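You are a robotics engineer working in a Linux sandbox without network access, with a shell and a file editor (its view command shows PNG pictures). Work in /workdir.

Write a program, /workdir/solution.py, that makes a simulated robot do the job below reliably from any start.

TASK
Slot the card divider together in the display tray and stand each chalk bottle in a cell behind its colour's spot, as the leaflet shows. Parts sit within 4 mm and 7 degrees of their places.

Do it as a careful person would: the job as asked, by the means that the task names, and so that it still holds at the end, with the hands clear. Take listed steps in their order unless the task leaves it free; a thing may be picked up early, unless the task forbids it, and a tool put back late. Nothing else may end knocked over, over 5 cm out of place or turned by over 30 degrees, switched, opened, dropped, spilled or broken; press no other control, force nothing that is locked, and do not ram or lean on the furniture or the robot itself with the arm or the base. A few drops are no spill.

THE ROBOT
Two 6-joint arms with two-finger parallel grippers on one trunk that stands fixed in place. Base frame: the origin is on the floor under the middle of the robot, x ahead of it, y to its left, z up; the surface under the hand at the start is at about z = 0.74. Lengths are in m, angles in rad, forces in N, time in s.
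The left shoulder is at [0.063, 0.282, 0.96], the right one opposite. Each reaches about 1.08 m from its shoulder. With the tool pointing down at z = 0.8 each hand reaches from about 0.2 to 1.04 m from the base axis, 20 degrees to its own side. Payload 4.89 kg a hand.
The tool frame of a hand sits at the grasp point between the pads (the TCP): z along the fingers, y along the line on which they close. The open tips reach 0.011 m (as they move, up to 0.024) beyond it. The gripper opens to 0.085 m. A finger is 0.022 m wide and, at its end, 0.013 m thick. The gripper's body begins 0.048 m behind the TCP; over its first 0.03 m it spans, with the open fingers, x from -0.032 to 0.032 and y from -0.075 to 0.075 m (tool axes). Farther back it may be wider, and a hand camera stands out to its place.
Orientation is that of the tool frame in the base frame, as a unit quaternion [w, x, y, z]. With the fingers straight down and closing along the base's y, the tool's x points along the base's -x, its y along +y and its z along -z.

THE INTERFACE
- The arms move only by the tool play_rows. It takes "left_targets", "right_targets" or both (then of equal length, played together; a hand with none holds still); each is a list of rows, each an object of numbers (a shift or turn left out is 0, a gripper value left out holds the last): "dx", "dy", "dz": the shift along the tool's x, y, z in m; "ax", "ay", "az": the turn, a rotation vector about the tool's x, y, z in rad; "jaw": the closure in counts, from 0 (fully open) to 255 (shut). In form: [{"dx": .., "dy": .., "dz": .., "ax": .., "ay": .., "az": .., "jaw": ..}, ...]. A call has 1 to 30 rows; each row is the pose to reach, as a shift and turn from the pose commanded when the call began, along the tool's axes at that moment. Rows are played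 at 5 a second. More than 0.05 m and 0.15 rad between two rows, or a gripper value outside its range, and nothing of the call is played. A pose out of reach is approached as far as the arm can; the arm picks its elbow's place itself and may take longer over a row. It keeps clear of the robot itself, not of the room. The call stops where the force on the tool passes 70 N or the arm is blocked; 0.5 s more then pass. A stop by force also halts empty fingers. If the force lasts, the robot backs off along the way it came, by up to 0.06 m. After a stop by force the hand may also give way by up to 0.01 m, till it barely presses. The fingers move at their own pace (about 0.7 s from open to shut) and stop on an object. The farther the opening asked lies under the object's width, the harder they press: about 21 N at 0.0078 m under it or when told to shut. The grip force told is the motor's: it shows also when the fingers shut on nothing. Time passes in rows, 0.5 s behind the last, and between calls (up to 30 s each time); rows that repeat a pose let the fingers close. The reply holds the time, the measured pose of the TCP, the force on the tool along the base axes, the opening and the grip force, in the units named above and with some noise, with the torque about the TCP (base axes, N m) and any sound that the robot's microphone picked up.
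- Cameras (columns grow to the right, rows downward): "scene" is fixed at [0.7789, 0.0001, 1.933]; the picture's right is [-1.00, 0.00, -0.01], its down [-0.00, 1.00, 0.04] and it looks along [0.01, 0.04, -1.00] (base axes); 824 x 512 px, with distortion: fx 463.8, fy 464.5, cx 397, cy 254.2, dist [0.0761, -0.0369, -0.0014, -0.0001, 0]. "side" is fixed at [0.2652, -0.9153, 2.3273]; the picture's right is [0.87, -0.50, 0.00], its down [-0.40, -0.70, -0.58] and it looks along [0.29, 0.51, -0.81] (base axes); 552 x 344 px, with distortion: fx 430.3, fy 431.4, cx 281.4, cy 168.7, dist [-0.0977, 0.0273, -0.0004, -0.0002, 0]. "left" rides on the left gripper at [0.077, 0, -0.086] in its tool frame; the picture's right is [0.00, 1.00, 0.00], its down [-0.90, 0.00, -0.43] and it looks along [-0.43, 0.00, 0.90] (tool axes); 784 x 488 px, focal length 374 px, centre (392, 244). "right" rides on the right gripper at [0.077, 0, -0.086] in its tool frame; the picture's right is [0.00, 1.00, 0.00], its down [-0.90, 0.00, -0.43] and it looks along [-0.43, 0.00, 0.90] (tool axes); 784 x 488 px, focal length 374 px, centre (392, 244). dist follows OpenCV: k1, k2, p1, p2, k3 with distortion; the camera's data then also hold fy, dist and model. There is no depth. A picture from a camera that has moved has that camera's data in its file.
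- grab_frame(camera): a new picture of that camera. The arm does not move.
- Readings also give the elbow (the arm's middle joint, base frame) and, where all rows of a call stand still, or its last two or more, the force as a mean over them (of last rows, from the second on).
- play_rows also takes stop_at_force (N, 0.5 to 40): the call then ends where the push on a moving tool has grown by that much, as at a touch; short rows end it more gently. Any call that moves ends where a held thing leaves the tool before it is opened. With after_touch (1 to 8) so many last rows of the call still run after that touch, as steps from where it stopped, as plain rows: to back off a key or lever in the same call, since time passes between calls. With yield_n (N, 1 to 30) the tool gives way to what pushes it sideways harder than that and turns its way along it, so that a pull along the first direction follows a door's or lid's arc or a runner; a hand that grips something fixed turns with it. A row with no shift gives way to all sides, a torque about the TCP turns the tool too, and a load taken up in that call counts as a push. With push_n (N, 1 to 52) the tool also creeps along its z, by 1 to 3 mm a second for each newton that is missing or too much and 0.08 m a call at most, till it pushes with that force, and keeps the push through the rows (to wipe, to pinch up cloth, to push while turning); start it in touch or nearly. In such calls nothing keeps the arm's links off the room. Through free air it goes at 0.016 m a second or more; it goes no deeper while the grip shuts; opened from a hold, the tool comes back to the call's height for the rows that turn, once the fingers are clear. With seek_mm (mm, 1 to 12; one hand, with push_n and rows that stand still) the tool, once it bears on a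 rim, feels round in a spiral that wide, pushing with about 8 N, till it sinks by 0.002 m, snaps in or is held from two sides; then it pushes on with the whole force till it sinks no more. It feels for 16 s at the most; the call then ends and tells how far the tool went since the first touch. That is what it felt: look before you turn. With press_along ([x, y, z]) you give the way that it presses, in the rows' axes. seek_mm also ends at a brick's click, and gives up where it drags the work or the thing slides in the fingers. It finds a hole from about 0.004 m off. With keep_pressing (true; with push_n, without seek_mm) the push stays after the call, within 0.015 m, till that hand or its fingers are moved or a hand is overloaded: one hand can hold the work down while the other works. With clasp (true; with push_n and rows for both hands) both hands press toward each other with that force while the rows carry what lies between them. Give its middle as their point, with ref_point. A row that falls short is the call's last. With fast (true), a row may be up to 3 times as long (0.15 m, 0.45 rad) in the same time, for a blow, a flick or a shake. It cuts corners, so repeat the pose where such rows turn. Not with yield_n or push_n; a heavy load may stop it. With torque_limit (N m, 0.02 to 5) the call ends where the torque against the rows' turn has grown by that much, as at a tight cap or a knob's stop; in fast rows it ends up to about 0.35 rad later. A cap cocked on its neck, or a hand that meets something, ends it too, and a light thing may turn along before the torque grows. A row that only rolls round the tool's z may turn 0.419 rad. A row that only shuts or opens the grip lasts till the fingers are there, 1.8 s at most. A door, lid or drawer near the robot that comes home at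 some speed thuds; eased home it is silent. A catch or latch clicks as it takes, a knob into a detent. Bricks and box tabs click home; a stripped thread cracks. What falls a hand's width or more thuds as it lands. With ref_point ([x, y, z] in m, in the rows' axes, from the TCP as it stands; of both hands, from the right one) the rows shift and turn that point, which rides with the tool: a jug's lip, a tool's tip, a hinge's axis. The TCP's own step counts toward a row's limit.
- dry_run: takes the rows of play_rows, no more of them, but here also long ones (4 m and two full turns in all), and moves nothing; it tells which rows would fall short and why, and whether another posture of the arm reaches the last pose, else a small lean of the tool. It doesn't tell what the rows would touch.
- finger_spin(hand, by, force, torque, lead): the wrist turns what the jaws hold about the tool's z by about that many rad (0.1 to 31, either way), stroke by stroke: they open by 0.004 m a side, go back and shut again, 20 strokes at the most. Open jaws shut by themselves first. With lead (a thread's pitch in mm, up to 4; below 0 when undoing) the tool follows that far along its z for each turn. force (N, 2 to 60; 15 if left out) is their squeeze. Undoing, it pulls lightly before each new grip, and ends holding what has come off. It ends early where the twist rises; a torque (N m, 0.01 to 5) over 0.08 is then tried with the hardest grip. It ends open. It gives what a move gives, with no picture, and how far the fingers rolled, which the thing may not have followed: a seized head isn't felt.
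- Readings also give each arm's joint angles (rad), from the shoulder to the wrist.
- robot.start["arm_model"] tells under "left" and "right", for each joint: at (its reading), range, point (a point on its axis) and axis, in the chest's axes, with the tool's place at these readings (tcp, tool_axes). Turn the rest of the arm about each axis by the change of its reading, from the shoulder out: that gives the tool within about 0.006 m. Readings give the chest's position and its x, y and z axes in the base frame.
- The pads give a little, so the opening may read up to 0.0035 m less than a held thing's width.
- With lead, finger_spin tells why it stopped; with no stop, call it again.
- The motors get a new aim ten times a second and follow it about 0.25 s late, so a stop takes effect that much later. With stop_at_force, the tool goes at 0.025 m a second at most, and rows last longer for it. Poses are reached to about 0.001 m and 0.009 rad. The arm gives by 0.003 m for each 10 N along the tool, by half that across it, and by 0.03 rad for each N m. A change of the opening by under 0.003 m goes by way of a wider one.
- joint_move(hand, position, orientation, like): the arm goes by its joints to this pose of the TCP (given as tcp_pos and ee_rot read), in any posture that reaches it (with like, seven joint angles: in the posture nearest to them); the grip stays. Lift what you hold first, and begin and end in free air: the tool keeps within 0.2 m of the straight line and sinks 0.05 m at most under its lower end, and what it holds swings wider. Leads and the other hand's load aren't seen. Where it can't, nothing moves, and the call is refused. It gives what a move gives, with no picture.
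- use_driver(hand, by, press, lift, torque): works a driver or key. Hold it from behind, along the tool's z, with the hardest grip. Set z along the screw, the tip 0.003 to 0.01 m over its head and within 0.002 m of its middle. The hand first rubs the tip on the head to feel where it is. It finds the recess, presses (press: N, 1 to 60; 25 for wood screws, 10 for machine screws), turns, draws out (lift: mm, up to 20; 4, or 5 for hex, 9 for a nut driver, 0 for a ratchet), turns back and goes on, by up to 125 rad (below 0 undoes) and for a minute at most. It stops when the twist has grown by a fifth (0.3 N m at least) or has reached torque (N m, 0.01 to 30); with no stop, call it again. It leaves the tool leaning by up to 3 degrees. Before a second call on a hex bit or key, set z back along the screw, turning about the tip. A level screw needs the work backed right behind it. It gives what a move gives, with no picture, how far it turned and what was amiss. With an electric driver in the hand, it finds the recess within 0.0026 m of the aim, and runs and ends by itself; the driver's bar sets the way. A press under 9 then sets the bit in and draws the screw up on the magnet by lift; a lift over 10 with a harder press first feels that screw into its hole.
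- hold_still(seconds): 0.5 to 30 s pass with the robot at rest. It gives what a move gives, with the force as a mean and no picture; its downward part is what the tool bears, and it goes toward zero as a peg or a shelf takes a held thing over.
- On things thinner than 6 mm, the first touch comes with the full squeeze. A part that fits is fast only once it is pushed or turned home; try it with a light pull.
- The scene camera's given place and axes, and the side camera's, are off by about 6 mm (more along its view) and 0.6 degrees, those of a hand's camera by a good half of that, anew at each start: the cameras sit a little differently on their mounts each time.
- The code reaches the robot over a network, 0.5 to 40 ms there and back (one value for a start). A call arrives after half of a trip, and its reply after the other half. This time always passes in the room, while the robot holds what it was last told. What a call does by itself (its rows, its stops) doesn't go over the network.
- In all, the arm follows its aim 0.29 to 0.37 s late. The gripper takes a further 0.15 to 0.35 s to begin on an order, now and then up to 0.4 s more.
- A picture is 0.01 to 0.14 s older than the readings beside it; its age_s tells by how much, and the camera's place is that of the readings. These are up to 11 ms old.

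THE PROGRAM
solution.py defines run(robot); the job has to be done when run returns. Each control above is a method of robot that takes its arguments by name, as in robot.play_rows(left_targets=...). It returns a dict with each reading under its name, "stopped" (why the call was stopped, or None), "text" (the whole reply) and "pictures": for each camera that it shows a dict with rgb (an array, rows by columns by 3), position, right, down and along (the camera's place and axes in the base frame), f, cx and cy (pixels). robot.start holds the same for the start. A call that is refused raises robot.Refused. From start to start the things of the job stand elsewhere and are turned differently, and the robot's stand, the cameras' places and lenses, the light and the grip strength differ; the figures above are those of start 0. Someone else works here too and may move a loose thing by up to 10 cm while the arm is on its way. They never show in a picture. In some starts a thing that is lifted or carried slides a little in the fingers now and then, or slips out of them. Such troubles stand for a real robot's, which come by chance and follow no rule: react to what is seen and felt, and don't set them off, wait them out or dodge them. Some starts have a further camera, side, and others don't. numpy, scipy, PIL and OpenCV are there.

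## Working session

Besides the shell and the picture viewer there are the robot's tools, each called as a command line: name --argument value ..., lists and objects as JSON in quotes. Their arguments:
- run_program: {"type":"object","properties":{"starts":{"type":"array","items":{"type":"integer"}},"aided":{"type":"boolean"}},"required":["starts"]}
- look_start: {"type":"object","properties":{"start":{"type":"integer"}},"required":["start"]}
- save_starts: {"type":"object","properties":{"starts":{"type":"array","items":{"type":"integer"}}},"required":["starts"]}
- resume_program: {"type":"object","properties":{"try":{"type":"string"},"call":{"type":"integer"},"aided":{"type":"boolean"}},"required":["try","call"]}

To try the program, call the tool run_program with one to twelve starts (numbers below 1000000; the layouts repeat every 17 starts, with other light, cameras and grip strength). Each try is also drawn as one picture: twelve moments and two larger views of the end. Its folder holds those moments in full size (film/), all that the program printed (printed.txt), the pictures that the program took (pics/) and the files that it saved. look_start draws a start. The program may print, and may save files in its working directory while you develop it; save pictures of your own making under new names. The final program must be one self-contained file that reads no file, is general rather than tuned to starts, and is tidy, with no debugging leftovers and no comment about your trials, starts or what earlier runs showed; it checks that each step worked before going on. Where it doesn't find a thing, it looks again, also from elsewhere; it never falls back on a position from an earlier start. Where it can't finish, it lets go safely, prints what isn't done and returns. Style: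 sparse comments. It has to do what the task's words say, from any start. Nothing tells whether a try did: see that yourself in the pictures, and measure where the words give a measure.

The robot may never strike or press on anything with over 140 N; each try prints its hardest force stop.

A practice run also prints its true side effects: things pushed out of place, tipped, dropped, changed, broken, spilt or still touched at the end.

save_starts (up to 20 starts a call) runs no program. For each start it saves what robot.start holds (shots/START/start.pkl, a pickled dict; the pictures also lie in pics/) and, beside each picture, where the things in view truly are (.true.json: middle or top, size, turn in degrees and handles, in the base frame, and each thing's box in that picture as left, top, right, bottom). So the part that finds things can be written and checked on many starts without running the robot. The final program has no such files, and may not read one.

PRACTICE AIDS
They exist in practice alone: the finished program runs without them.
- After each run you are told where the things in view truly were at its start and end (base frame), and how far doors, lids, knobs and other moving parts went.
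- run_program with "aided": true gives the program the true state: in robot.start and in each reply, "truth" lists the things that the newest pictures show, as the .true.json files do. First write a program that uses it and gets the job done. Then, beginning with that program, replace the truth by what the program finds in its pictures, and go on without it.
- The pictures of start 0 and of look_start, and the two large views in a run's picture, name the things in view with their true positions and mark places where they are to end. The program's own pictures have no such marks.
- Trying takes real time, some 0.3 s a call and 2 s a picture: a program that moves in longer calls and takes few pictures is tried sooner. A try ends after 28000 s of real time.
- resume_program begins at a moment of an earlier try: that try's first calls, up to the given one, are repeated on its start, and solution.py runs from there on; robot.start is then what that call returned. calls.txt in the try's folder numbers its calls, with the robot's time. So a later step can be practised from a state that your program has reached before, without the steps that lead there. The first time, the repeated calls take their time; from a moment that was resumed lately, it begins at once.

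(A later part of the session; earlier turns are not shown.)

View /workdir/v/a.png

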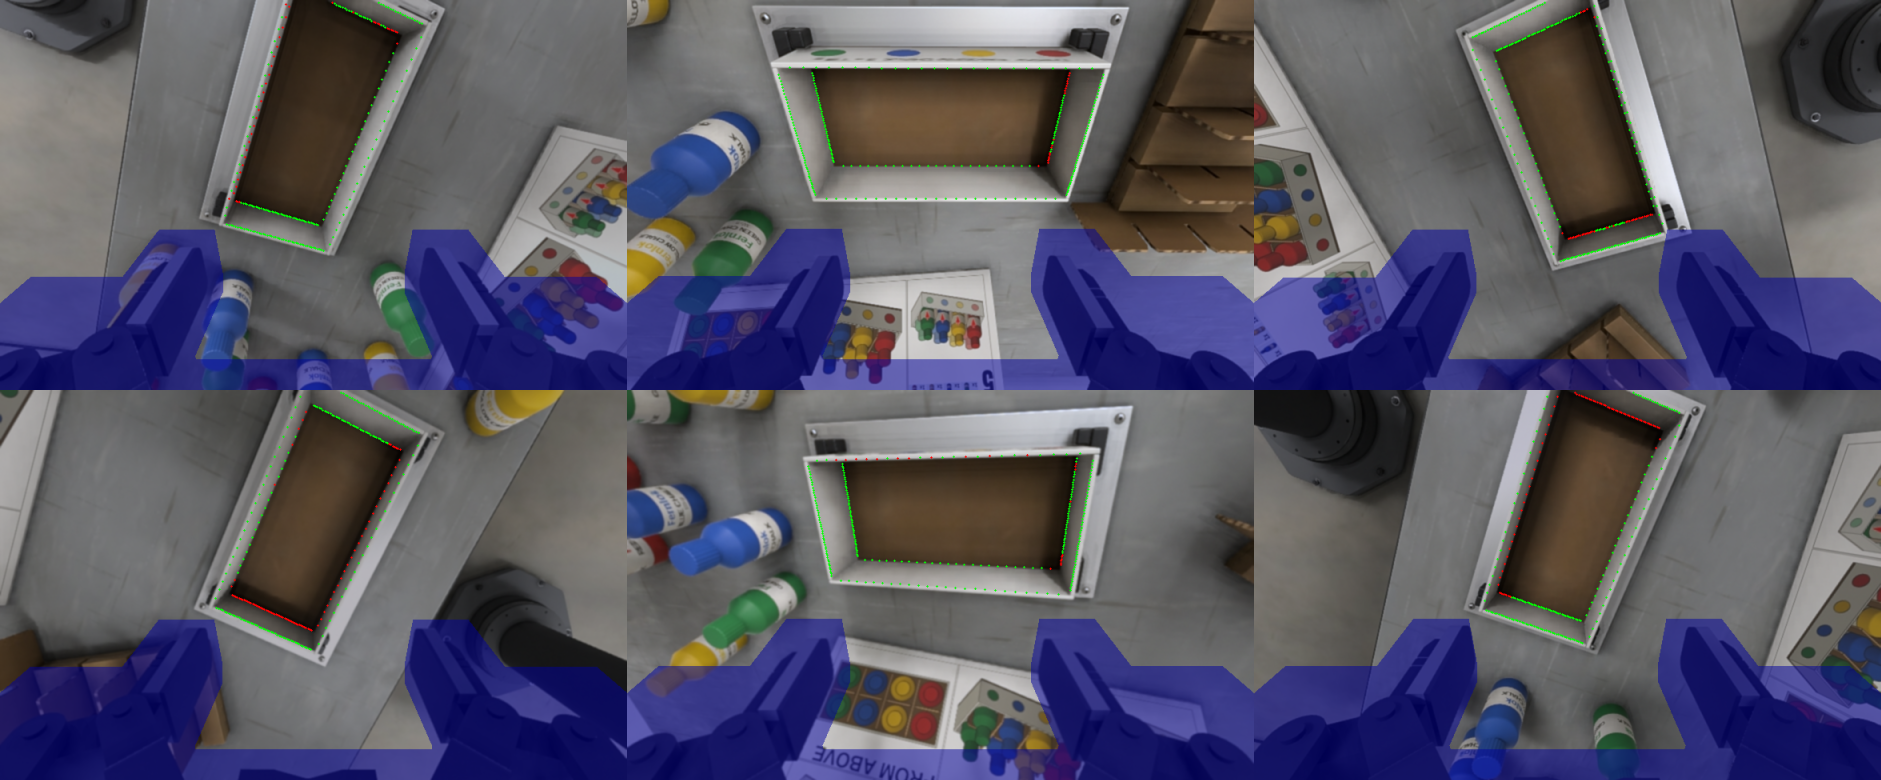

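```bash
cd /workdir; ls; ls src dev runs; cat src/a_base.py src/b_view.py src/c_tray.py
```

```text
dev
montage.py
pics
runs
shots
solution.py
src
start0
v
dev:
aided2.py
base0.py
base1.py
base2.py
lib.py
mounts.pkl
t1.py
t2.py
t3.py
util.py

runs:
002_start0
003_start0
004_start0
005_start0
006_start0
007_start8
007_start9
008_start1
008_start10
008_start11
008_start12
008_start15
008_start2
008_start3
008_start4
008_start5
008_start6
008_start7
008_start8

src:
a_base.py
b_view.py
c_tray.py
"""Builds the card divider in the display tray and fills its cells with the chalk bottles."""
import itertools

import cv2
import numpy as np
from scipy.spatial.transform import Rotation

UP = np.array([0.0, 0.0, 1.0])
FLIP = np.diag([-1.0, 1.0, -1.0])
LENS = np.array([0.077, 0.0, -0.086])

TABLE = 0.74
RIM = 0.804
TRAY_DEPTH = 0.054
TRAY_HALF = np.array([0.052, 0.105])
WALL = 0.003
PITCH = 0.053
CARD = 0.003
STRIP_HEIGHT = 0.07
LONG, SHORT = 0.207, 0.101
GROOVES = (0.0825, -0.0825, -0.0275, 0.0275)
GROOVE_FLOOR = 0.008
BLOCK = np.array([0.22, 0.12, 0.024])


def rot(vector):
    return Rotation.from_rotvec(vector).as_matrix()


def rotvec(matrix):
    return Rotation.from_matrix(matrix).as_rotvec()


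def unit(v):
    return v / np.maximum(np.linalg.norm(v, axis=-1, keepdims=True), 1e-12)


def wrap(degrees):
    return (degrees + 180) % 360 - 180


def flat(yaw):
    return np.array([np.cos(np.radians(yaw)), np.sin(np.radians(yaw)), 0.0])


def heading(v):
    return np.degrees(np.arctan2(v[1], v[0]))


def turn(yaw):
    return rot(UP * np.radians(yaw))


def at_height(p, z):
    return np.array([p[0], p[1], z])


def box(low, high):
    return np.array(list(itertools.product(*zip(low, high))), float)


def tool(yaw=0.0, lean=0.0, roll=0.0):
    """Tool axes: straight down at zero, the fingers pointing towards yaw when leaning."""
    return Rotation.from_euler("ZYX", [yaw, -lean, roll], degrees=True).as_matrix() @ FLIP


def tool_angles(axes):
    return Rotation.from_matrix(axes @ FLIP).as_euler("ZYX", degrees=True) * [1, -1, 1]


def tip_reach(width):
    return 0.011 + 0.013 * np.sqrt(max(0.0, 1 - (width / 0.0856) ** 2))


def finger_boxes(width):
    """Corners of the pads and the links behind them, in the tool frame."""
    tip, y = tip_reach(width), width / 2
    parts = [box([-0.011, y, tip - 0.038], [0.011, y + 0.014, tip]),
             box([-0.02, y - 0.002, tip - 0.062], [0.02, y + 0.031, tip - 0.036]),
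             box([-0.02, 0.0, -0.06], [0.02, y + 0.036, -0.047])]
    return parts + [part * [1, -1, 1] for part in parts]


# Hue as the angle of (log red/green, log blue/green), its leeway, and the least and most chroma.
PAINTS = {"red": (-3, 20, 0.5, 9), "yellow": (-80, 11, 0.65, 9), "green": (-147, 25, 0.35, 9),
          "blue": (127, 25, 0.4, 9), "brown": (-55, 13, 0.22, 0.9)}
OPPONENTS = {"red": (1, -0.5, -0.5), "yellow": (0.5, 0.5, -1), "green": (-0.7, 1, -0.3),
             "blue": (-0.7, -0.3, 1), "brown": (1, 0, -1), "light": (0.3, 0.4, 0.3)}


class View:
    """A picture with its camera; mount is the measured error of a hand camera's given place."""

    def __init__(self, picture, mount=None, width=None):
        self.given_place = np.array(picture["position"], float)
        given = np.array([picture[k] for k in ("right", "down", "along")], float)
        self.given_axes = Rotation.from_matrix(given).as_matrix()
        self.focal = np.array([picture["f"], picture.get("fy", picture["f"])])
        self.middle = np.array([picture["cx"], picture["cy"]]) - 0.5
        rgb = np.asarray(picture["rgb"])
        if picture.get("dist") is not None:
            lens = np.array([[self.focal[0], 0, self.middle[0]], [0, self.focal[1], self.middle[1]], [0, 0, 1]])
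            rgb = cv2.undistort(rgb, lens, np.array(picture["dist"], float))
        self.shape = rgb.shape[:2]
        self.set_mount(np.zeros(6) if mount is None else mount)
        self.free = np.ones(self.shape, bool) if width is None else ~self._fingers(width)
        self._balance(cv2.GaussianBlur(rgb.astype(np.float32), (0, 0), 0.7))
        self.cache = {}

    def set_mount(self, mount):
        self.mount = np.array(mount)
        self.place = self.given_place + self.given_axes.T @ mount[:3]
        self.axes = rot(mount[3:]) @ self.given_axes

    def tool_pose(self):
        sine = 0.4305
        cosine = np.sqrt(1 - sine ** 2)
        axes = self.given_axes.T @ np.array([[0, 1, 0], [-cosine, 0, -sine], [-sine, 0, cosine]])
        return self.given_place - axes @ LENS, axes

    def _fingers(self, width):
        p, axes = self.tool_pose()
        hidden = self.render([p + part @ axes.T for part in finger_boxes(width)])
        grow = 7 if self.mount.any() else 25
        return cv2.dilate(hidden.astype(np.uint8), np.ones((grow, grow), np.uint8)) > 0

    def _balance(self, rgb):
        some = np.log(rgb[::4, ::4][self.free[::4, ::4]] + 6)
        some = some[some[:, 1] > np.log(35)] if (some[:, 1] > np.log(35)).any() else some
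        tint, cast = some - some[:, 1:2], np.zeros(3)
        for radius in (0.28, 0.15, 0.08):
            grey = np.linalg.norm(tint - cast, axis=1) < radius
            if grey.sum() > 100:
                cast = np.median(tint[grey], axis=0)
        self.rgb = rgb * (np.exp(-cast) * 110 / np.exp(np.median(some[:, 1]))).astype(np.float32)

    def channel(self, name):
        if name not in self.cache:
            self.cache[name] = self.rgb @ np.array(OPPONENTS[name], np.float32)
        return self.cache[name]

    def mask(self, paint):
        if "hue" not in self.cache:
            log = np.log(cv2.GaussianBlur(self.rgb, (0, 0), 0.8) + 6)
            a, b = log[..., 0] - log[..., 1], log[..., 2] - log[..., 1]
            self.cache["hue"] = np.degrees(np.arctan2(b, a)), np.hypot(a, b)
        if ("mask", paint) not in self.cache:
            hue, chroma = self.cache["hue"]
            aim, leeway, least, most = PAINTS[paint]
            found = (np.abs(wrap(hue - aim)) < leeway) & (chroma > least) & (chroma < most) & self.free
            speck = np.ones((3, 3), np.uint8)
            self.cache["mask", paint] = cv2.morphologyEx(found.astype(np.uint8), cv2.MORPH_OPEN, speck) > 0
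        return self.cache["mask", paint]

    def pixel(self, points):
        local = (np.asarray(points) - self.place) @ self.axes.T
        return local[..., :2] / np.maximum(local[..., 2:], 0.005) * self.focal + self.middle

    def rays(self, pixels):
        xy = (np.asarray(pixels, float) - self.middle) / self.focal
        return unit(np.concatenate([xy, np.ones_like(xy[..., :1])], axis=-1) @ self.axes)

    def on_level(self, pixels, z):
        rays = self.rays(pixels)
        return self.place + rays * (z - self.place[2]) / np.minimum(rays[..., 2:], -1e-3)

    def sees(self, points, border=3):
        u, v = np.moveaxis(np.rint(self.pixel(points)).astype(int), -1, 0)
        rows, columns = self.shape
        inside = (u >= border) & (u < columns - border) & (v >= border) & (v < rows - border)
        return inside & self.free[np.clip(v, 0, rows - 1), np.clip(u, 0, columns - 1)]

    def sample(self, image, pixels):
        pixels = np.asarray(pixels, np.float32)
        grid = pixels.reshape(len(pixels), -1, 2)
        values = cv2.remap(np.asarray(image, np.float32), grid, None, cv2.INTER_LINEAR, borderMode=cv2.BORDER_REPLICATE)
        return values.reshape(pixels.shape[:-1])

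    def render(self, bodies, shrink=1):
        """The silhouette of convex bodies, each given by its corners."""
        image = np.zeros((-(-self.shape[0] // shrink), -(-self.shape[1] // shrink)), np.uint8)
        for corners in bodies:
            pixels = np.clip(self.pixel(corners) / shrink, -4000, 4000)
            cv2.fillConvexPoly(image, cv2.convexHull(np.rint(pixels * 16).astype(np.int32)), 1, shift=4)
        return image > 0

    def blobs(self, paint, least_area, z, bridge=1):
        """Patches of a colour, each with its pixels and where they would lie at height z."""
        mask = self.mask(paint)
        count, labels = cv2.connectedComponents(cv2.dilate(mask.astype(np.uint8), np.ones((bridge, bridge), np.uint8)))
        labels[~mask] = 0
        found = []
        for label in np.flatnonzero(np.bincount(labels.ravel(), minlength=count) > 20):
            if label:
                pixels = np.argwhere(labels == label)[:, ::-1]
                points = self.on_level(pixels, z)
                middle = np.median(points, axis=0)
                area = len(pixels) * (np.linalg.norm(middle - self.place) / self.focal[0]) ** 2
                if area > least_area and 0.4 < middle[0] < 1.35 and abs(middle[1]) < 0.9:
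                    found.append((labels == label, points))
        return found


class Edge:
    """Model points on an edge, with the channel that is higher towards the inner points."""

    def __init__(self, view, points, tangents, inner, channel, usable=True):
        self.view, self.channel = view, channel
        self.pixels = view.pixel(points)
        self.points, self.tangents, self.inner, self.usable = points, tangents, inner, usable

    def search(self, reach):
        view = self.view
        along = unit(view.pixel(self.points + 1e-4 * self.tangents) - self.pixels)
        normals = along[:, ::-1] * [1, -1]
        normals *= np.where(np.sum(normals * (view.pixel(self.inner) - self.pixels), axis=1) < 0, -1, 1)[:, None]
        steps = np.arange(-reach - 1, reach + 1.01, 0.5)
        grid = self.pixels[:, None] + steps[:, None] * normals[:, None]
        image = view.channel(self.channel)
        profile = np.mean([view.sample(image, grid + side * along[:, None]) for side in (-1.5, 0, 1.5)], axis=0)
        slope, steps = profile[:, 2:] - profile[:, :-2], steps[1:-1]
        peaks = (slope[:, 1:-1] >= slope[:, :-2]) & (slope[:, 1:-1] >= slope[:, 2:])
        score = slope[:, 1:-1] * peaks * np.exp(-0.5 * (steps[1:-1] / reach) ** 2)
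        best, rows = score.argmax(axis=1) + 1, np.arange(len(slope))
        before, top, after = (slope[rows, best + k] for k in (-1, 0, 1))
        offset = steps[best] + 0.25 * np.clip((before - after) / np.minimum(before - 2 * top + after, -1e-6), -1, 1)
        wanted = view.sees(self.points) & self.usable
        weight = np.clip((top - 1.5) / 4, 0, 1) * (score.max(axis=1) > 0) * wanted
        return self.pixels + offset[:, None] * normals, normals, weight, wanted


def line(a, b, count, trim=0.04):
    points = a + np.linspace(trim, 1 - trim, count)[:, None] * (b - a)
    return points, np.tile(unit(b - a), (count, 1))


def fit_edges(model, guess, spread, reaches):
    """Moves the parameters till model(parameters) lies on the pictures' edges.

    Gives the parameters, their standard errors and the share of the visible edge points that agree.
    """
    guess, spread = np.array(guess, float), np.array(spread, float)
    x = guess.copy()
    for reach in reaches:
        marks, normals, weight, wanted = (np.concatenate(part) for part in zip(*[e.search(reach) for e in model(x)]))

        def misses(at):
            return np.sum((np.concatenate([e.pixels for e in model(at)]) - marks) * normals, axis=1)

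        start = misses(x)
        slopes = np.stack([(misses(x + 0.01 * step) - start) / 0.01 for step in np.diag(spread)], axis=1)
        change, miss = np.zeros(len(x)), start
        for scale in np.geomspace(reach, max(0.5, reach / 6), 6):
            trust = weight / (1 + (miss / scale) ** 2) ** 2
            normal = slopes.T @ (slopes * trust[:, None]) + np.eye(len(x))
            change = -np.linalg.solve(normal, slopes.T @ (trust * start) + (x - guess) / spread)
            miss = start + slopes @ change
        x = x + change * spread
    agreeing = np.sum((np.abs(miss) < 1.2) & (weight > 0.1)) / max(wanted.sum(), 12)
    return x, np.sqrt(np.diag(np.linalg.inv(normal))) * spread, agreeing


def climb(score, start, steps, halvings=3):
    x, steps = np.array(start, float), np.array(steps, float)
    best = score(x)
    for _ in range(halvings + 1):
        for _ in range(25):
            before = best
            for step in np.vstack([np.diag(steps), -np.diag(steps)]):
                value = score(x + step)
                if value > best:
                    x, best = x + step, value
            if best == before:
                break
        steps = steps / 2
    return best, x


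def overlap(a, b):
    return np.count_nonzero(a & b) / max(np.count_nonzero(a | b), 1)


class Tray:
    """Its frame lies in the middle of the rim, x from the spots' wall to the back and y to the left."""

    def __init__(self, x, y, z=RIM, yaw=0.0):
        self.values = np.array([x, y, z, yaw], float)
        self.middle, self.yaw, self.axes = self.values[:3], yaw, turn(yaw)
        self.floor = z - TRAY_DEPTH

    def point(self, x, y, z=0.0):
        return self.middle + self.axes @ [x, y, z]

    def local(self, points):
        return (np.asarray(points) - self.middle) @ self.axes

    def corners(self, z=0.0, grow=0.0):
        x, y = TRAY_HALF + grow
        return np.array([self.point(i * x, j * y, z) for i, j in ((1, 1), (1, -1), (-1, -1), (-1, 1))])

    def covers(self, p, grow=0.0):
        return bool(np.all(np.abs(self.local(p)[:2]) < TRAY_HALF + grow))

    def cell(self, row, column):
        return self.point((0.5 - row) * PITCH, (1.5 - column) * PITCH, -TRAY_DEPTH)

    def within(self, view, points, z, margin):
        """Whether the lines of sight to the points cross the tray's inside at height z."""
        rays = points - view.place
        crossing = view.place + rays * (z - view.place[2]) / np.minimum(rays[:, 2:], -1e-6)
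        return np.all(np.abs(self.local(crossing)[:, :2]) < TRAY_HALF - margin, axis=1)

    def edges(self, view):
        top, bottom, outer = self.corners(), self.corners(-TRAY_DEPTH), self.corners(0, WALL)
        found = []
        for i in range(4):
            count = 24 if i % 2 == 0 else 48
            points, tangents = line(bottom[i], bottom[i - 1], 72 - count)
            found.append(Edge(view, points, tangents, self.point(0, 0, -TRAY_DEPTH), "brown",
                              self.within(view, points, self.middle[2], 0.002)))
            points, tangents = line(top[i], top[i - 1], 72 - count)
            found.append(Edge(view, points, tangents, outer[i], "light"))
        return found


def find_tray(view):
    """The tray by its brown floor, seen through the opening."""
    best, found = 0.7, None
    for patch, points in view.blobs("brown", 0.003, RIM - TRAY_DEPTH):
        patch, free = patch[::2, ::2], view.free[::2, ::2]

        def score(x):
            tray = Tray(x[0], x[1], RIM, x[2])
            floor = view.render([tray.corners(-TRAY_DEPTH)], 2) & view.render([tray.corners()], 2)
            return overlap(floor & free, patch)

        middle = np.median(points, axis=0)
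        start = max(([middle[0], middle[1], yaw] for yaw in range(-75, 90, 15)), key=score)
        value, x = climb(score, start, [0.01, 0.01, 6])
        tray = Tray(x[0], x[1], RIM, x[2])
        if value > best - 0.2 and view.sees(tray.corners()).sum() >= 3:
            x, _, agreeing = fit_edges(lambda t: Tray(*t).edges(view), tray.values, [0.01, 0.01, 0.002, 3], (6, 3, 2))
            if agreeing > 0.4 and value > best:
                best, found = value, Tray(*x)
    return found


def calibrate(tray, groups, reaches=(10, 6, 4, 2.5, 2)):
    """Fits the tray and, for each group of views, the mount of the camera that took them."""
    def model(x):
        edges = []
        for k, views in enumerate(groups):
            for view in views:
                view.set_mount(x[4 + 6 * k:10 + 6 * k])
                edges += Tray(*x[:4]).edges(view)
        return edges

    guess = np.concatenate([tray.values] + [views[0].mount for views in groups])
    spread = [0.01, 0.01, 0.003, 2] + ([0.004] * 3 + [0.008] * 3) * len(groups)
    x, errors, agreeing = fit_edges(model, guess, spread, reaches)
    model(x)
    return Tray(*x[:4]), errors, agreeing
```

```bash
cd /workdir; cat dev/base2.py; cat dev/aided2.py; cat dev/lib.py dev/util.py dev/t3.py
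```

```text
import numpy as np, cv2, pickle, itertools
from scipy.spatial.transform import Rotation as Rot
UP = np.array([0.0, 0.0, 1.0])
FLIP = np.diag([-1.0, 1.0, -1.0])
def rot(v): return Rot.from_rotvec(v).as_matrix()
def rotvec(R): return Rot.from_matrix(R).as_rotvec()
def wrap(a): return (a+180)%360-180
def flat(yaw): return np.array([np.cos(np.radians(yaw)), np.sin(np.radians(yaw)), 0.0])
def tool(yaw=0.0, lean=0.0, roll=0.0):
    return Rot.from_euler('ZYX',[yaw,-lean,roll],degrees=True).as_matrix()@FLIP
def angles(R):
    a=Rot.from_matrix(R@FLIP).as_euler('ZYX',degrees=True); return a*[1,-1,1]
def counts(w): return float(np.clip((0.0855-w)/0.0855*255,0,255))
class Hand:
    def __init__(s, robot, side, st):
        s.robot, s.side, s.st = robot, side, st
        s.ap, s.aR = s.p, s.R
        s.sg = 1 if side=='left' else -1
        s.foot=np.array([0.06,0.42*s.sg,0.96])
    def bearing(s,p):
        v=np.array(p)-s.foot; return np.degrees(np.arctan2(v[1],v[0])+s.sg*np.arcsin(min(1,0.134/np.hypot(v[0],v[1]))))
    def slack(s,p,R):
        W=np.array(p)-0.242*R[:,2]; u=flat(s.bearing(W)); n=np.cross(UP,u)
        e=np.cross(R[:,2],n); 
        if np.linalg.norm(e)<0.5: return -1
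        e/=np.linalg.norm(e)
        if -R[:,0]@e<np.cos(np.radians(168)): return -1
        v=W-0.1*e-s.foot
        return 0.816-np.hypot(v@u,v[2])
    @property
    def p(s): return np.array(s.st['r'][s.side+'_tcp_pos'])
    @property
    def R(s):
        w,x,y,z = s.st['r'][s.side+'_ee_rot']; return Rot.from_quat([x,y,z,w]).as_matrix()
    @property
    def width(s): return s.st['r'][s.side+'_grip_width']
    def call(s,rows,**kw):
        r = s.robot.play_rows(**{s.side+'_targets':rows}, **kw); s.st['r']=r
        if 'out of reach' in r['text']: print('REACH',[l for l in r['text'].split('\n') if 'out of reach' in l])
        s.st['watch'](r); return r
    def go(s, p, R=None, jaw=None, step=0.03, hold=1, **kw):
        p=np.array(p,float); R = s.aR if R is None else R
        a0,a1=angles(s.aR),angles(R)
        a0[0]=s.bearing(s.ap)+wrap(a0[0]-s.bearing(s.ap)); a1[0]=s.bearing(p)+wrap(a1[0]-s.bearing(p))
        p0=s.ap; dist=np.linalg.norm(p-p0)
        n=int(max(1,np.ceil(dist/step),np.ceil(np.abs(a1-a0).sum()/7.5)))
        path=[]
        for k in range(1,n+1):
            q,Q=p0+(p-p0)*k/n,tool(*(a0+(a1-a0)*k/n))
            for _ in range(30):
                if k==n or not -1<s.slack(q,Q)<0.006: break
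                q=q-0.004*flat(s.bearing(q))
            path.append((q,Q))
        path+=path[-1:]*hold
        for i in range(0,len(path),30):
            part=path[i:i+30]
            rows=[dict(zip(['dx','dy','dz','ax','ay','az'], map(float,np.r_[s.aR.T@(q-s.ap),rotvec(s.aR.T@Q)]))) for q,Q in part]
            if jaw is not None:
                for r in rows: r['jaw']=counts(jaw)
            r=s.call(rows,**kw)
            if r['stopped']:
                if 'as much as was asked' in r['stopped']:
                    u=(p-p0)/dist; s.ap=p0+u*((s.p-p0)@u)
                else:
                    print('STOP',r['clock'],r['stopped'],len(rows)); s.ap,s.aR=s.p,s.R
                return r
            s.ap,s.aR=part[-1]
            if 'out of reach' in r['text'] and np.linalg.norm(s.p-s.ap)>0.004 and i+30>=len(path): s.ap,s.aR=s.p,s.R
        if hold and dist>0.005 and np.linalg.norm(r[s.side+'_force'])<2.5:
            s.ap=s.ap+0.2*(s.p-s.ap); s.aR=s.aR@rot(0.2*rotvec(s.aR.T@s.R))
        return r
    def jaw(s, w):
        return s.call([{'jaw':counts(w)}]*2)
    def look(s, name='x'):
        r=s.robot.grab_frame(camera=s.side)
        pic=dict(r['pictures'][s.side]); s.st['n']=s.st.get('n',0)+1
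        pic['png']=cv2.imencode('.png',pic.pop('rgb'))[1]
        pickle.dump(dict(pic=pic,truth=r.get('truth'),p=s.p,R=s.R,side=s.side,w=s.width,read={k:v for k,v in s.st['r'].items() if k not in('pictures','truth','text')}), open('%03d_%s_%s.pkl'%(s.st['n'],s.side,name),'wb'))
        if 'truth' in r: s.st['r']['truth']=r['truth']
        return r
    def view(s,target,dist,yaw,lean,margin=0.015):
        "tool pose that has target a little above the picture's middle"
        for extra in (0,8,16,24,32,40):
            R=rot(np.cross(flat(s.bearing(target)),UP)*np.radians(extra))@tool(yaw,lean)
            d=np.array([-0.25,0,0.968])
            p=np.array(target)-R@(d*dist+[0.077,0,-0.086])
            if s.slack(p,R)>margin: return p,R
        print('no view',target,yaw,lean); return None
    def rep(s,tag=''):
        r=s.st['r']; extra=[l for l in r['text'].split('\n') if not l.startswith(('left','right','chest','clock','stopped'))]
        print(tag, r['clock'], s.p, 'F',r[s.side+'_force'], 'w',r[s.side+'_grip_width'], r[s.side+'_gripper_force'], (r['stopped'] or '')[:60], extra)
def tr(r,name):
    return [t for t in r['truth'] if name in t['name']]
def near(r,name,p):
    c=tr(r,name)
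    return min(c,key=lambda t:np.linalg.norm(np.array(t['centre'])-p)) if c else None
def run(robot):
    import sys
    sys.stdout=open('log.txt','w',buffering=1)
    st={'r':robot.start}
    L,Rr=Hand(robot,'left',st),Hand(robot,'right',st)
    H={'h':None}; known=[dict(t) for t in robot.start['truth']]
    def watch(r):
        extra=[l for l in r['text'].split('\n') if not l.startswith(('left','right','chest','clock','stopped'))]
        if extra: print('TEXT',r['clock'],extra)
        h=H['h']; ht=None
        if h:
            ht=near(r,H['name'],h.p+h.R@H['rel'])
            if ht:
                rel=h.R.T@(np.array(ht['centre'])-h.p)
                if np.linalg.norm(rel-H['rel'])>0.0016 or abs(ht['tilt']-H['tilt'])>1:
                    print('SLID',r['clock'],'since grip %.1f'%(r['clock']-H['t']),ht['name'],'world d',np.round(h.R@(rel-H['rel'])*1000,1),'at',ht['centre'],ht['yaw'],ht['tilt'],ht['foot_top_z'],'w',h.width)
                    H['rel']=rel; H['tilt']=ht['tilt']; H['slid']=True
        from scipy.optimize import linear_sum_assignment as lsa
        for name in {t['name'] for t in r['truth']}:
            A=[t for t in r['truth'] if t['name']==name]; B=[k for k in known if k['name']==name]
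            D=np.array([[np.linalg.norm(np.array(k['centre'])-t['centre'])**0.5 for k in B] for t in A]).reshape(len(A),len(B))
            ii,jj=lsa(D)
            for i,j in zip(ii,jj):
                t,k=A[i],B[j]
                if D[i,j]**2>0.004:
                    if not (h and H['name'] in name): print('MOVED',r['clock'],name,k['centre'],t['centre'],k['yaw'],t['yaw'],t['tilt'],'R',Rr.p,'L',L.p)
                    k.update(t)
            known.extend(dict(A[i]) for i in range(len(A)) if i not in ii)
    st['watch']=watch
    def grab(h,name):
        h.jaw(0); t=near(st['r'],name,h.p)
        H.update(h=h,name=name,rel=h.R.T@(np.array(t['centre'])-h.p),tilt=t['tilt'],t=st['r']['clock'],slid=False); print('grip',st['r']['clock'],name,h.width,st['r'][h.side+'_gripper_force'],np.round(angles(h.R)))
    def let(h,w): H['h']=None; h.jaw(w); known[:]=[k for k in known if k['name']!=''] 
    def lost(h): return h.width<0.0012
    L.go([0.66,0.25,1.08],tool(0)); L.look('survey'); L.go([0.62,0.42,1.05],tool(0))
    Rr.go([0.66,-0.2,1.08],tool(0)); Rr.look('survey')
    tray=np.array(tr(st['r'],'tray')[0]['centre']); rim=np.array([tray[0],tray[1],0.804])
    for h in (Rr,L):
        for yaw,lean,dist in [(-70,-10,0.26),(0,10,0.22),(70,-10,0.26),(115*-h.sg,-15,0.26),(0,-20,0.24)]:
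            v=h.view(rim,dist,yaw,lean)
            if v: h.go(*v); h.look('cal')
        h.go([0.66,-0.33 if h is Rr else 0.3,1.02],tool(0))
    def pick_strip(name,options,jaw=0.03):
        for i in range(4):
            ts=[t for t in tr(st['r'],name) if np.linalg.norm(np.array(t['centre'][:2])-tray[:2])>0.1]
            if not ts: L.go([0.66,0.25,1.08],tool(0)); L.look('survey'); continue
            t=min(ts,key=lambda t:t['centre'][0]); c=np.array(t['centre'])
            if t['tilt']>10: print('FLAT',t); return None
            top=c+[0,0,0.035]
            v=L.view(top,0.19 if name=='long' else 0.15,t['yaw']+90,5)
            if v: L.go(*v,jaw=0.085); L.look('face_'+name)
            best=None
            for off,lean,places in options:
              for flip in (0,180):
                for roll in (0,-3,3,-6,6):
                  R=tool(t['yaw']+flip,lean,roll); g=top-flat(t['yaw']+flip)*off-UP*0.011-R[:,2]*0.012
                  sl=min([L.slack(g,R),L.slack(g+UP*0.03,R),L.slack(g+UP*0.09,R)+0.005]+[L.slack(q-tool(y,lean)[:,2]*0.012,tool(y,lean)) for q,y in places])
                  cost=abs(lean)+3*abs(roll)+(0 if sl>0.012 else 200-1000*sl)
                  if best is None or cost<best[0]: best=(cost,g,R,lean,off,sl)
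            _,g,R,lean,off,sl=best; print('plan',name,np.round(angles(R)),round(sl,3))
            L.go(g+UP*0.075,R,jaw=jaw); L.look('hover_'+name)
            t2=near(st['r'],name,c)
            if np.linalg.norm(np.array(t2['centre'])-c)>0.002: continue
            L.go(g,R,step=0.02); grab(L,name); L.look('gripped_'+name)
            L.go(g+UP*0.09,R,step=0.02)
            if lost(L): H['h']=None; L.look('lost'); L.go(g+UP*0.12); continue
            L.look('lifted_'+name)
            return lean
    def inhand(h): 
        t=near(st['r'],H['name'],h.p); return h.R.T@(np.array(t['centre'])-h.p)
    lean=pick_strip('long',[(0.075,l,[(tray*[1,1,0]+[0,0.075,0.89],-90)]) for l in (0,10,20,30)])
    if lean is None: return
    R=tool(-90,lean); goal=np.array([tray[0],tray[1],0.785])
    L.go(goal+UP*0.08-R@inhand(L),R); L.look('over_long')
    if lost(L): print('LOST',tr(st['r'],'long')); robot.grab_frame(camera='scene'); return
    g=goal-R@inhand(L); L.go(g+UP*0.07,R)
    r=L.go(g+UP*0.006,R,step=0.006,stop_at_force=5)
    if r['stopped']: L.rep('JAM'); return
    L.go(g-UP*0.006,R,step=0.0015,stop_at_force=3)
    R=tool(90); g=tray*[1,1,0]+[0,-0.079,0.822]
    Rr.go(g+UP*0.09,R,jaw=0.02); Rr.look('hold_hover'); Rr.go(g,R,step=0.015); Rr.jaw(0)
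    let(L,0.015); L.go(L.ap+[0,0,0.09])
    for k in [1,-1,0]:
        goal=np.array([tray[0],tray[1]+k*0.053,0.785])
        L.go(L.ap*[1,1,0]+[0,0.1,0.93])
        if k==1:
            v=L.view(goal+[0,0.03,0.03],0.2,0,5)
            if v: L.go(*v,jaw=0.085); L.look('slot'); L.go(L.ap+[0,0.1,0.0])
        lean=pick_strip('short',[(0.026,l,[(goal+[-0.026,0,0.105],0)]) for l in (0,10,20,30)])
        if lean is None: return
        R=tool(0,lean)
        if k==1: L.go(goal+[0,0.09,0.09]-R@inhand(L),R)
        L.go(goal+UP*0.08-R@inhand(L),R); L.look('over_short')
        if lost(L): print('LOST',tr(st['r'],'short')); robot.grab_frame(camera='scene'); return
        g=goal-R@inhand(L); L.go(g+UP*0.075,R)
        r=L.go(g+UP*0.006,R,step=0.005,stop_at_force=5)
        if r['stopped']: L.rep('JAM'); print(tr(st['r'],'strip')); return
        L.go(g-UP*0.006,R,step=0.0015,stop_at_force=4)
        let(L,0.012); L.go(L.ap+[0,0,0.09],step=0.015)
        if k==1:
            Rr.jaw(0.015); Rr.go(Rr.ap+[0,0,0.1],step=0.02); Rr.go([0.66,-0.42,1.0],tool(0))
        v=L.view(goal*[1,1,0]+[0,-k*0.053,0.82],0.22,0,0)
        if v: L.go(*v,jaw=0.085); L.look('divider')
    print([(t['centre'],t['yaw'],t['tilt']) for t in tr(st['r'],'strip')])
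    L.go([0.62,0.45,1.02],tool(0))
    for row in (1,-1):
        for col,name in enumerate(['red','yellow','blue','green']):
          for attempt in range(4):
            if col==0 or attempt: Rr.go([0.66,-0.25,1.08],tool(0),jaw=0.085); Rr.look('survey')
            bs=[t for t in tr(st['r'],name) if abs(t['centre'][1]-tray[1])>0.11 or abs(t['centre'][0]-tray[0])>0.06]
            if not bs: print('none',name); continue
            t=bs[0]; c=np.array(t['centre']); goal=np.array([tray[0]+row*0.0265,tray[1]+(1.5-col)*0.053,0.8055])
            if t['tilt']>10: print('FALLEN',t); robot.grab_frame(camera='scene'); break
            for lean in (0,10,20,25,30,35):
                R=tool(Rr.bearing(c),lean); R2=tool(Rr.bearing(goal),lean)
                g=c+UP*0.0455-R[:,2]*0.012; g2=goal+UP*0.0455-R2[:,2]*0.012
                if min(Rr.slack(g+UP*0.135,R),Rr.slack(g2+UP*0.125,R2))>0.015: break
            Rr.go(g+UP*0.135,R,jaw=0.085); Rr.go(g+UP*0.06,R); Rr.look('hover_'+name)
            t2=near(st['r'],name,c)
            if np.linalg.norm(np.array(t2['centre'])-c)>0.002: Rr.go(g+UP*0.135); continue
            Rr.go(g,R,step=0.02,jaw=0.055); grab(Rr,name)
            if col==0: Rr.look('gripped_'+name)
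            Rr.go(g+UP*0.135,R,step=0.025)
            if not lost(Rr): Rr.go(g2+UP*0.125,R2)
            if not lost(Rr): Rr.go(goal-R2@inhand(Rr)+UP*0.078,R2); Rr.look('over_'+name)
            if lost(Rr): H['h']=None; Rr.look('lost'); print('LOST',st['r']['clock']); Rr.go(Rr.ap*[1,1,0]+UP*0.99); continue
            g=goal-R2@inhand(Rr)
            r=Rr.go(g+UP*0.006,R2,step=0.005,stop_at_force=5)
            if r['stopped']: Rr.rep('JAM')
            else: Rr.go(g-UP*0.006,R2,step=0.002,stop_at_force=3)
            let(Rr,0.038); Rr.go(g2+UP*0.1,step=0.02); break
    v=Rr.view(rim,0.26,0,0); Rr.go(*v,jaw=0.085); Rr.look('final')
import glob as _g
exec(''.join(open(f).read() for f in sorted(_g.glob('/workdir/src/[a-f]_*.py'))))
from util import *
def vw(d,mount=None): return View(d['pic'],mount,d['w'])
def true(d,name): return [t for t in d['truth'] if name in t['name']]
def draw(view,edges,reach=2,scale=1):
    im=np.clip(view.rgb,0,255).astype(np.uint8); im=cv2.resize(im,None,fx=scale,fy=scale,interpolation=cv2.INTER_CUBIC)
    for e in edges:
        m,n,w,want=e.search(reach)
        for p,q,ww,k in zip(e.pixels,m,w,want):
            if k and np.abs(p).max()<2000: cv2.circle(im,tuple(np.rint((p+0.5)*scale-0.5).astype(int).tolist()),1,(0,255,0) if ww>0.1 and np.linalg.norm(p-q)<1.2 else (255,0,0),-1)
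    return im
np.set_printoptions(suppress=True,linewidth=200,precision=2)
import pickle, cv2, numpy as np, glob, os
def load(f):
    d=pickle.load(open(f,'rb'))
    if 'png' in d['pic']: d['pic']['rgb']=cv2.imdecode(d['pic'].pop('png'),1)
    return d
def sheet(ims,out,cols=3,scale=1.0,labels=None):
    ims=[cv2.resize(np.ascontiguousarray(i),None,fx=scale,fy=scale,interpolation=cv2.INTER_AREA if scale<1 else cv2.INTER_CUBIC) for i in ims]
    h=max(i.shape[0] for i in ims); w=max(i.shape[1] for i in ims)
    rows=(len(ims)+cols-1)//cols; S=np.zeros((rows*h,cols*w,3),np.uint8)
    for k,i in enumerate(ims):
        if i.ndim==2: i=np.dstack([i]*3)
        i=i[:,:,::-1].copy()
        if labels: cv2.putText(i,str(labels[k]),(5,15),0,0.5,(255,0,255),1)
        S[k//cols*h:k//cols*h+i.shape[0],k%cols*w:k%cols*w+i.shape[1]]=i
    cv2.imwrite(out,S)
if __name__=='__main__':
    import sys
    fs=sys.argv[4:]
    sheet([load(f)['pic']['rgb'] for f in fs],sys.argv[1],int(sys.argv[2]),float(sys.argv[3]),[f.replace('runs/','')[:-4] for f in fs])
import sys,time; sys.path.insert(0,'dev')
from lib import *
ims=[]; M={}
for r in sorted(glob.glob('runs/008*'))+['runs/007_start9']:
    t0=time.time(); out=[]
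    for f in ('001_left_survey','002_right_survey'):
        d=load(f'{r}/{f}.pkl'); t=find_tray(vw(d)); 
        if t: tray=t
        T=np.array(true(load(glob.glob(f'{r}/004*')[0]),'tray')[0]['centre']); T[2]=0.804
        out.append(None if t is None else np.r_[(t.middle-T)*1000,t.yaw].round(1))
    t1=time.time()
    G=[[vw(load(f)) for f in sorted(glob.glob(f'{r}/*{s}_cal.pkl'))] for s in ('left','right')]
    res=[]
    for g in G:
        t,err,ag=calibrate(tray,[g]); res.append(np.r_[(t.middle-T)*1000,t.yaw,ag].round(2))
    t,err,ag=calibrate(t,G,(3,2))
    print(r[9:],*out,'|',*res,'|',((t.middle-T)*1000).round(2),G[0][0].mount*1000,'%.1f %.1f'%(t1-t0,time.time()-t1))
    M[r]=dict(left=G[0][0].mount,right=G[1][0].mount,tray=t.values)
    if len(ims)<6:
        v=G[len(ims)%2][len(ims)%5]; im=draw(v,t.edges(v)); im[~v.free]//=2; im[~v.free,2]+=80; ims.append(im)
print(err*1000)
pickle.dump(M,open('dev/mounts.pkl','wb'))
sheet(ims,'v/a.png',3,0.8)
```

```bash
cd /workdir; python3 dev/t3.py; ls runs/008_start1 | head -100
```

```text
start1 [-23.3 358.9 -12.3 -70. ] [ 5.4 -0.6 -5.1 -0. ] | [ 0.05  0.18  1.15 -0.03  0.85] [-0.97  0.63  0.4  -0.12  0.8 ] | [-0.46  0.48  1.52] [ 0.56 -1.9   0.63 11.62  5.6  -5.66] 0.3 1.5
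start10 [ 3.9 -1.2 -4.   0.1] [ 6.   1.1 -4.5  0.1] | [-0.95 -0.22 -0.    0.59  0.76] [-0.56 -0.94 -0.94 -0.16  0.87] | [-0.71 -0.72 -1.1 ] [-2.57 -2.81 -3.03  4.57 -6.4   2.59] 0.3 1.5
start11 None [ 7.   0.3 -7.  -0.1] | [ 0.22 -0.42 -0.13 -0.38  0.84] [ 0.12  0.24 -0.48 -0.1   0.76] | [ 0.17 -0.08  0.09] [ -2.9   -2.35  -1.29   0.11   1.92 -11.63] 0.3 1.7
start12 None [-0.1 -0.3 -8.4 -0.4] | [-0.44  0.41 -0.34 -0.38  0.76] [-1.21  0.1  -0.35  0.14  0.76] | [-0.94  0.23 -0.08] [ 0.62 -1.01  2.92  2.16 -5.63  3.44] 0.3 1.6
start15 None [-0.  -2.5 -4.1 -0.1] | [-0.86  0.45 -0.98 -0.44  0.87] [-1.7  -0.2   0.11  0.02  0.76] | [-1.39 -0.   -0.69] [-0.15 -3.52 -2.97  4.57 -6.77 -0.77] 0.3 1.7
start2 [-0.8 -4.7  0.   0.2] [-4.9  4.7 -3.2 -0.5] | [-0.87  0.64  0.37 -0.19  0.75] [-1.08 -0.27 -0.82 -0.79  0.73] | [-1.02 -0.04 -0.85] [  2.61   0.21   0.11   4.84  -2.9  -13.31] 0.4 1.7
start3 None [-0.8  4.6 -3.   0.2] | [-0.01  0.45  0.28 -0.72  0.88] [-1.14  0.5  -0.38 -0.38  0.79] | [-0.87  0.53  1.3 ] [ -1.56  -0.99   1.17   5.21  -4.34 -15.29] 0.4 1.5
start4 None [ 0.6 -3.1 -3.6 -0. ] | [ 0.09  0.25  0.95 -0.02  0.77] [-0.67  0.08  0.57 -0.11  0.75] | [-0.46  0.15  1.26] [-3.19  0.72 -1.15 12.75 -3.   -0.15] 0.4 1.6
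start5 None [ -0.3  -3.  -10.6   0.1] | [-0.15 -0.38 -0.11 -0.22  0.76] [ 0.73  0.1   0.55 -0.32  0.73] | [ 0.09 -0.25 -0.14] [ 5.18  1.41  0.23  2.96  3.8  -9.8 ] 0.3 1.5
start6 [ 3.9  0.3 -7.7  0.1] [-1.5  1.1 -3.9 -0.3] | [-0.09  0.22  0.34 -0.18  0.79] [-1.1  -0.01 -0.02  0.25  0.76] | [-0.51  0.12  0.61] [-1.12 -2.17 -7.06  5.62  0.62 -0.23] 0.3 1.5
start7 None [-4.6 -3.4  2.1 -0.5] | [-1.08  0.08  0.23 -0.09  0.78] [-1.07 -0.89  0.39 -0.16  0.79] | [-1.01 -0.19 -0.08] [-0.24 -5.38  0.83  7.71 -0.63  0.36] 0.3 1.8
start8 None [-1.5  4.1 -0.2 -0.2] | [ 0.61  0.63  0.37 -0.45  0.8 ] [ 0.13  1.32 -0.74  0.2   0.76] | [0.12 1.28 1.82] [ 0.55  0.63 -0.63  0.53  5.66 -2.16] 0.3 1.6
start9 [ 3.9 -2.4  4.7  0.1] None | [-0.08 -0.78  0.19 -0.03  0.78] [ 0.4  -0.08 -0.64  0.24  0.75] | [ 0.38 -0.18 -0.34] [-0.91 -4.24  2.19 -0.08 -8.45 -3.73] 0.3 1.6
[ 0.06  0.04  0.27 65.62  0.42  0.33  0.26  1.13  1.45  1.16  0.39  0.33  0.27  1.08  1.42  1.16]
001_left_survey.pkl
002_right_survey.pkl
003_right_cal.pkl
004_right_cal.pkl
005_right_cal.pkl
006_right_cal.pkl
007_right_cal.pkl
008_left_cal.pkl
009_left_cal.pkl
010_left_cal.pkl
011_left_cal.pkl
012_left_cal.pkl
013_left_face_long.pkl
014_left_hover_long.pkl
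015_left_gripped_long.pkl
016_left_lifted_long.pkl
017_left_over_long.pkl
018_right_hold_hover.pkl
019_left_slot.pkl
020_left_face_short.pkl
021_left_hover_short.pkl
022_left_gripped_short.pkl
023_left_lifted_short.pkl
024_left_over_short.pkl
calls.txt
film
film.png
log.txt
pics
printed.txt
solution.py
```

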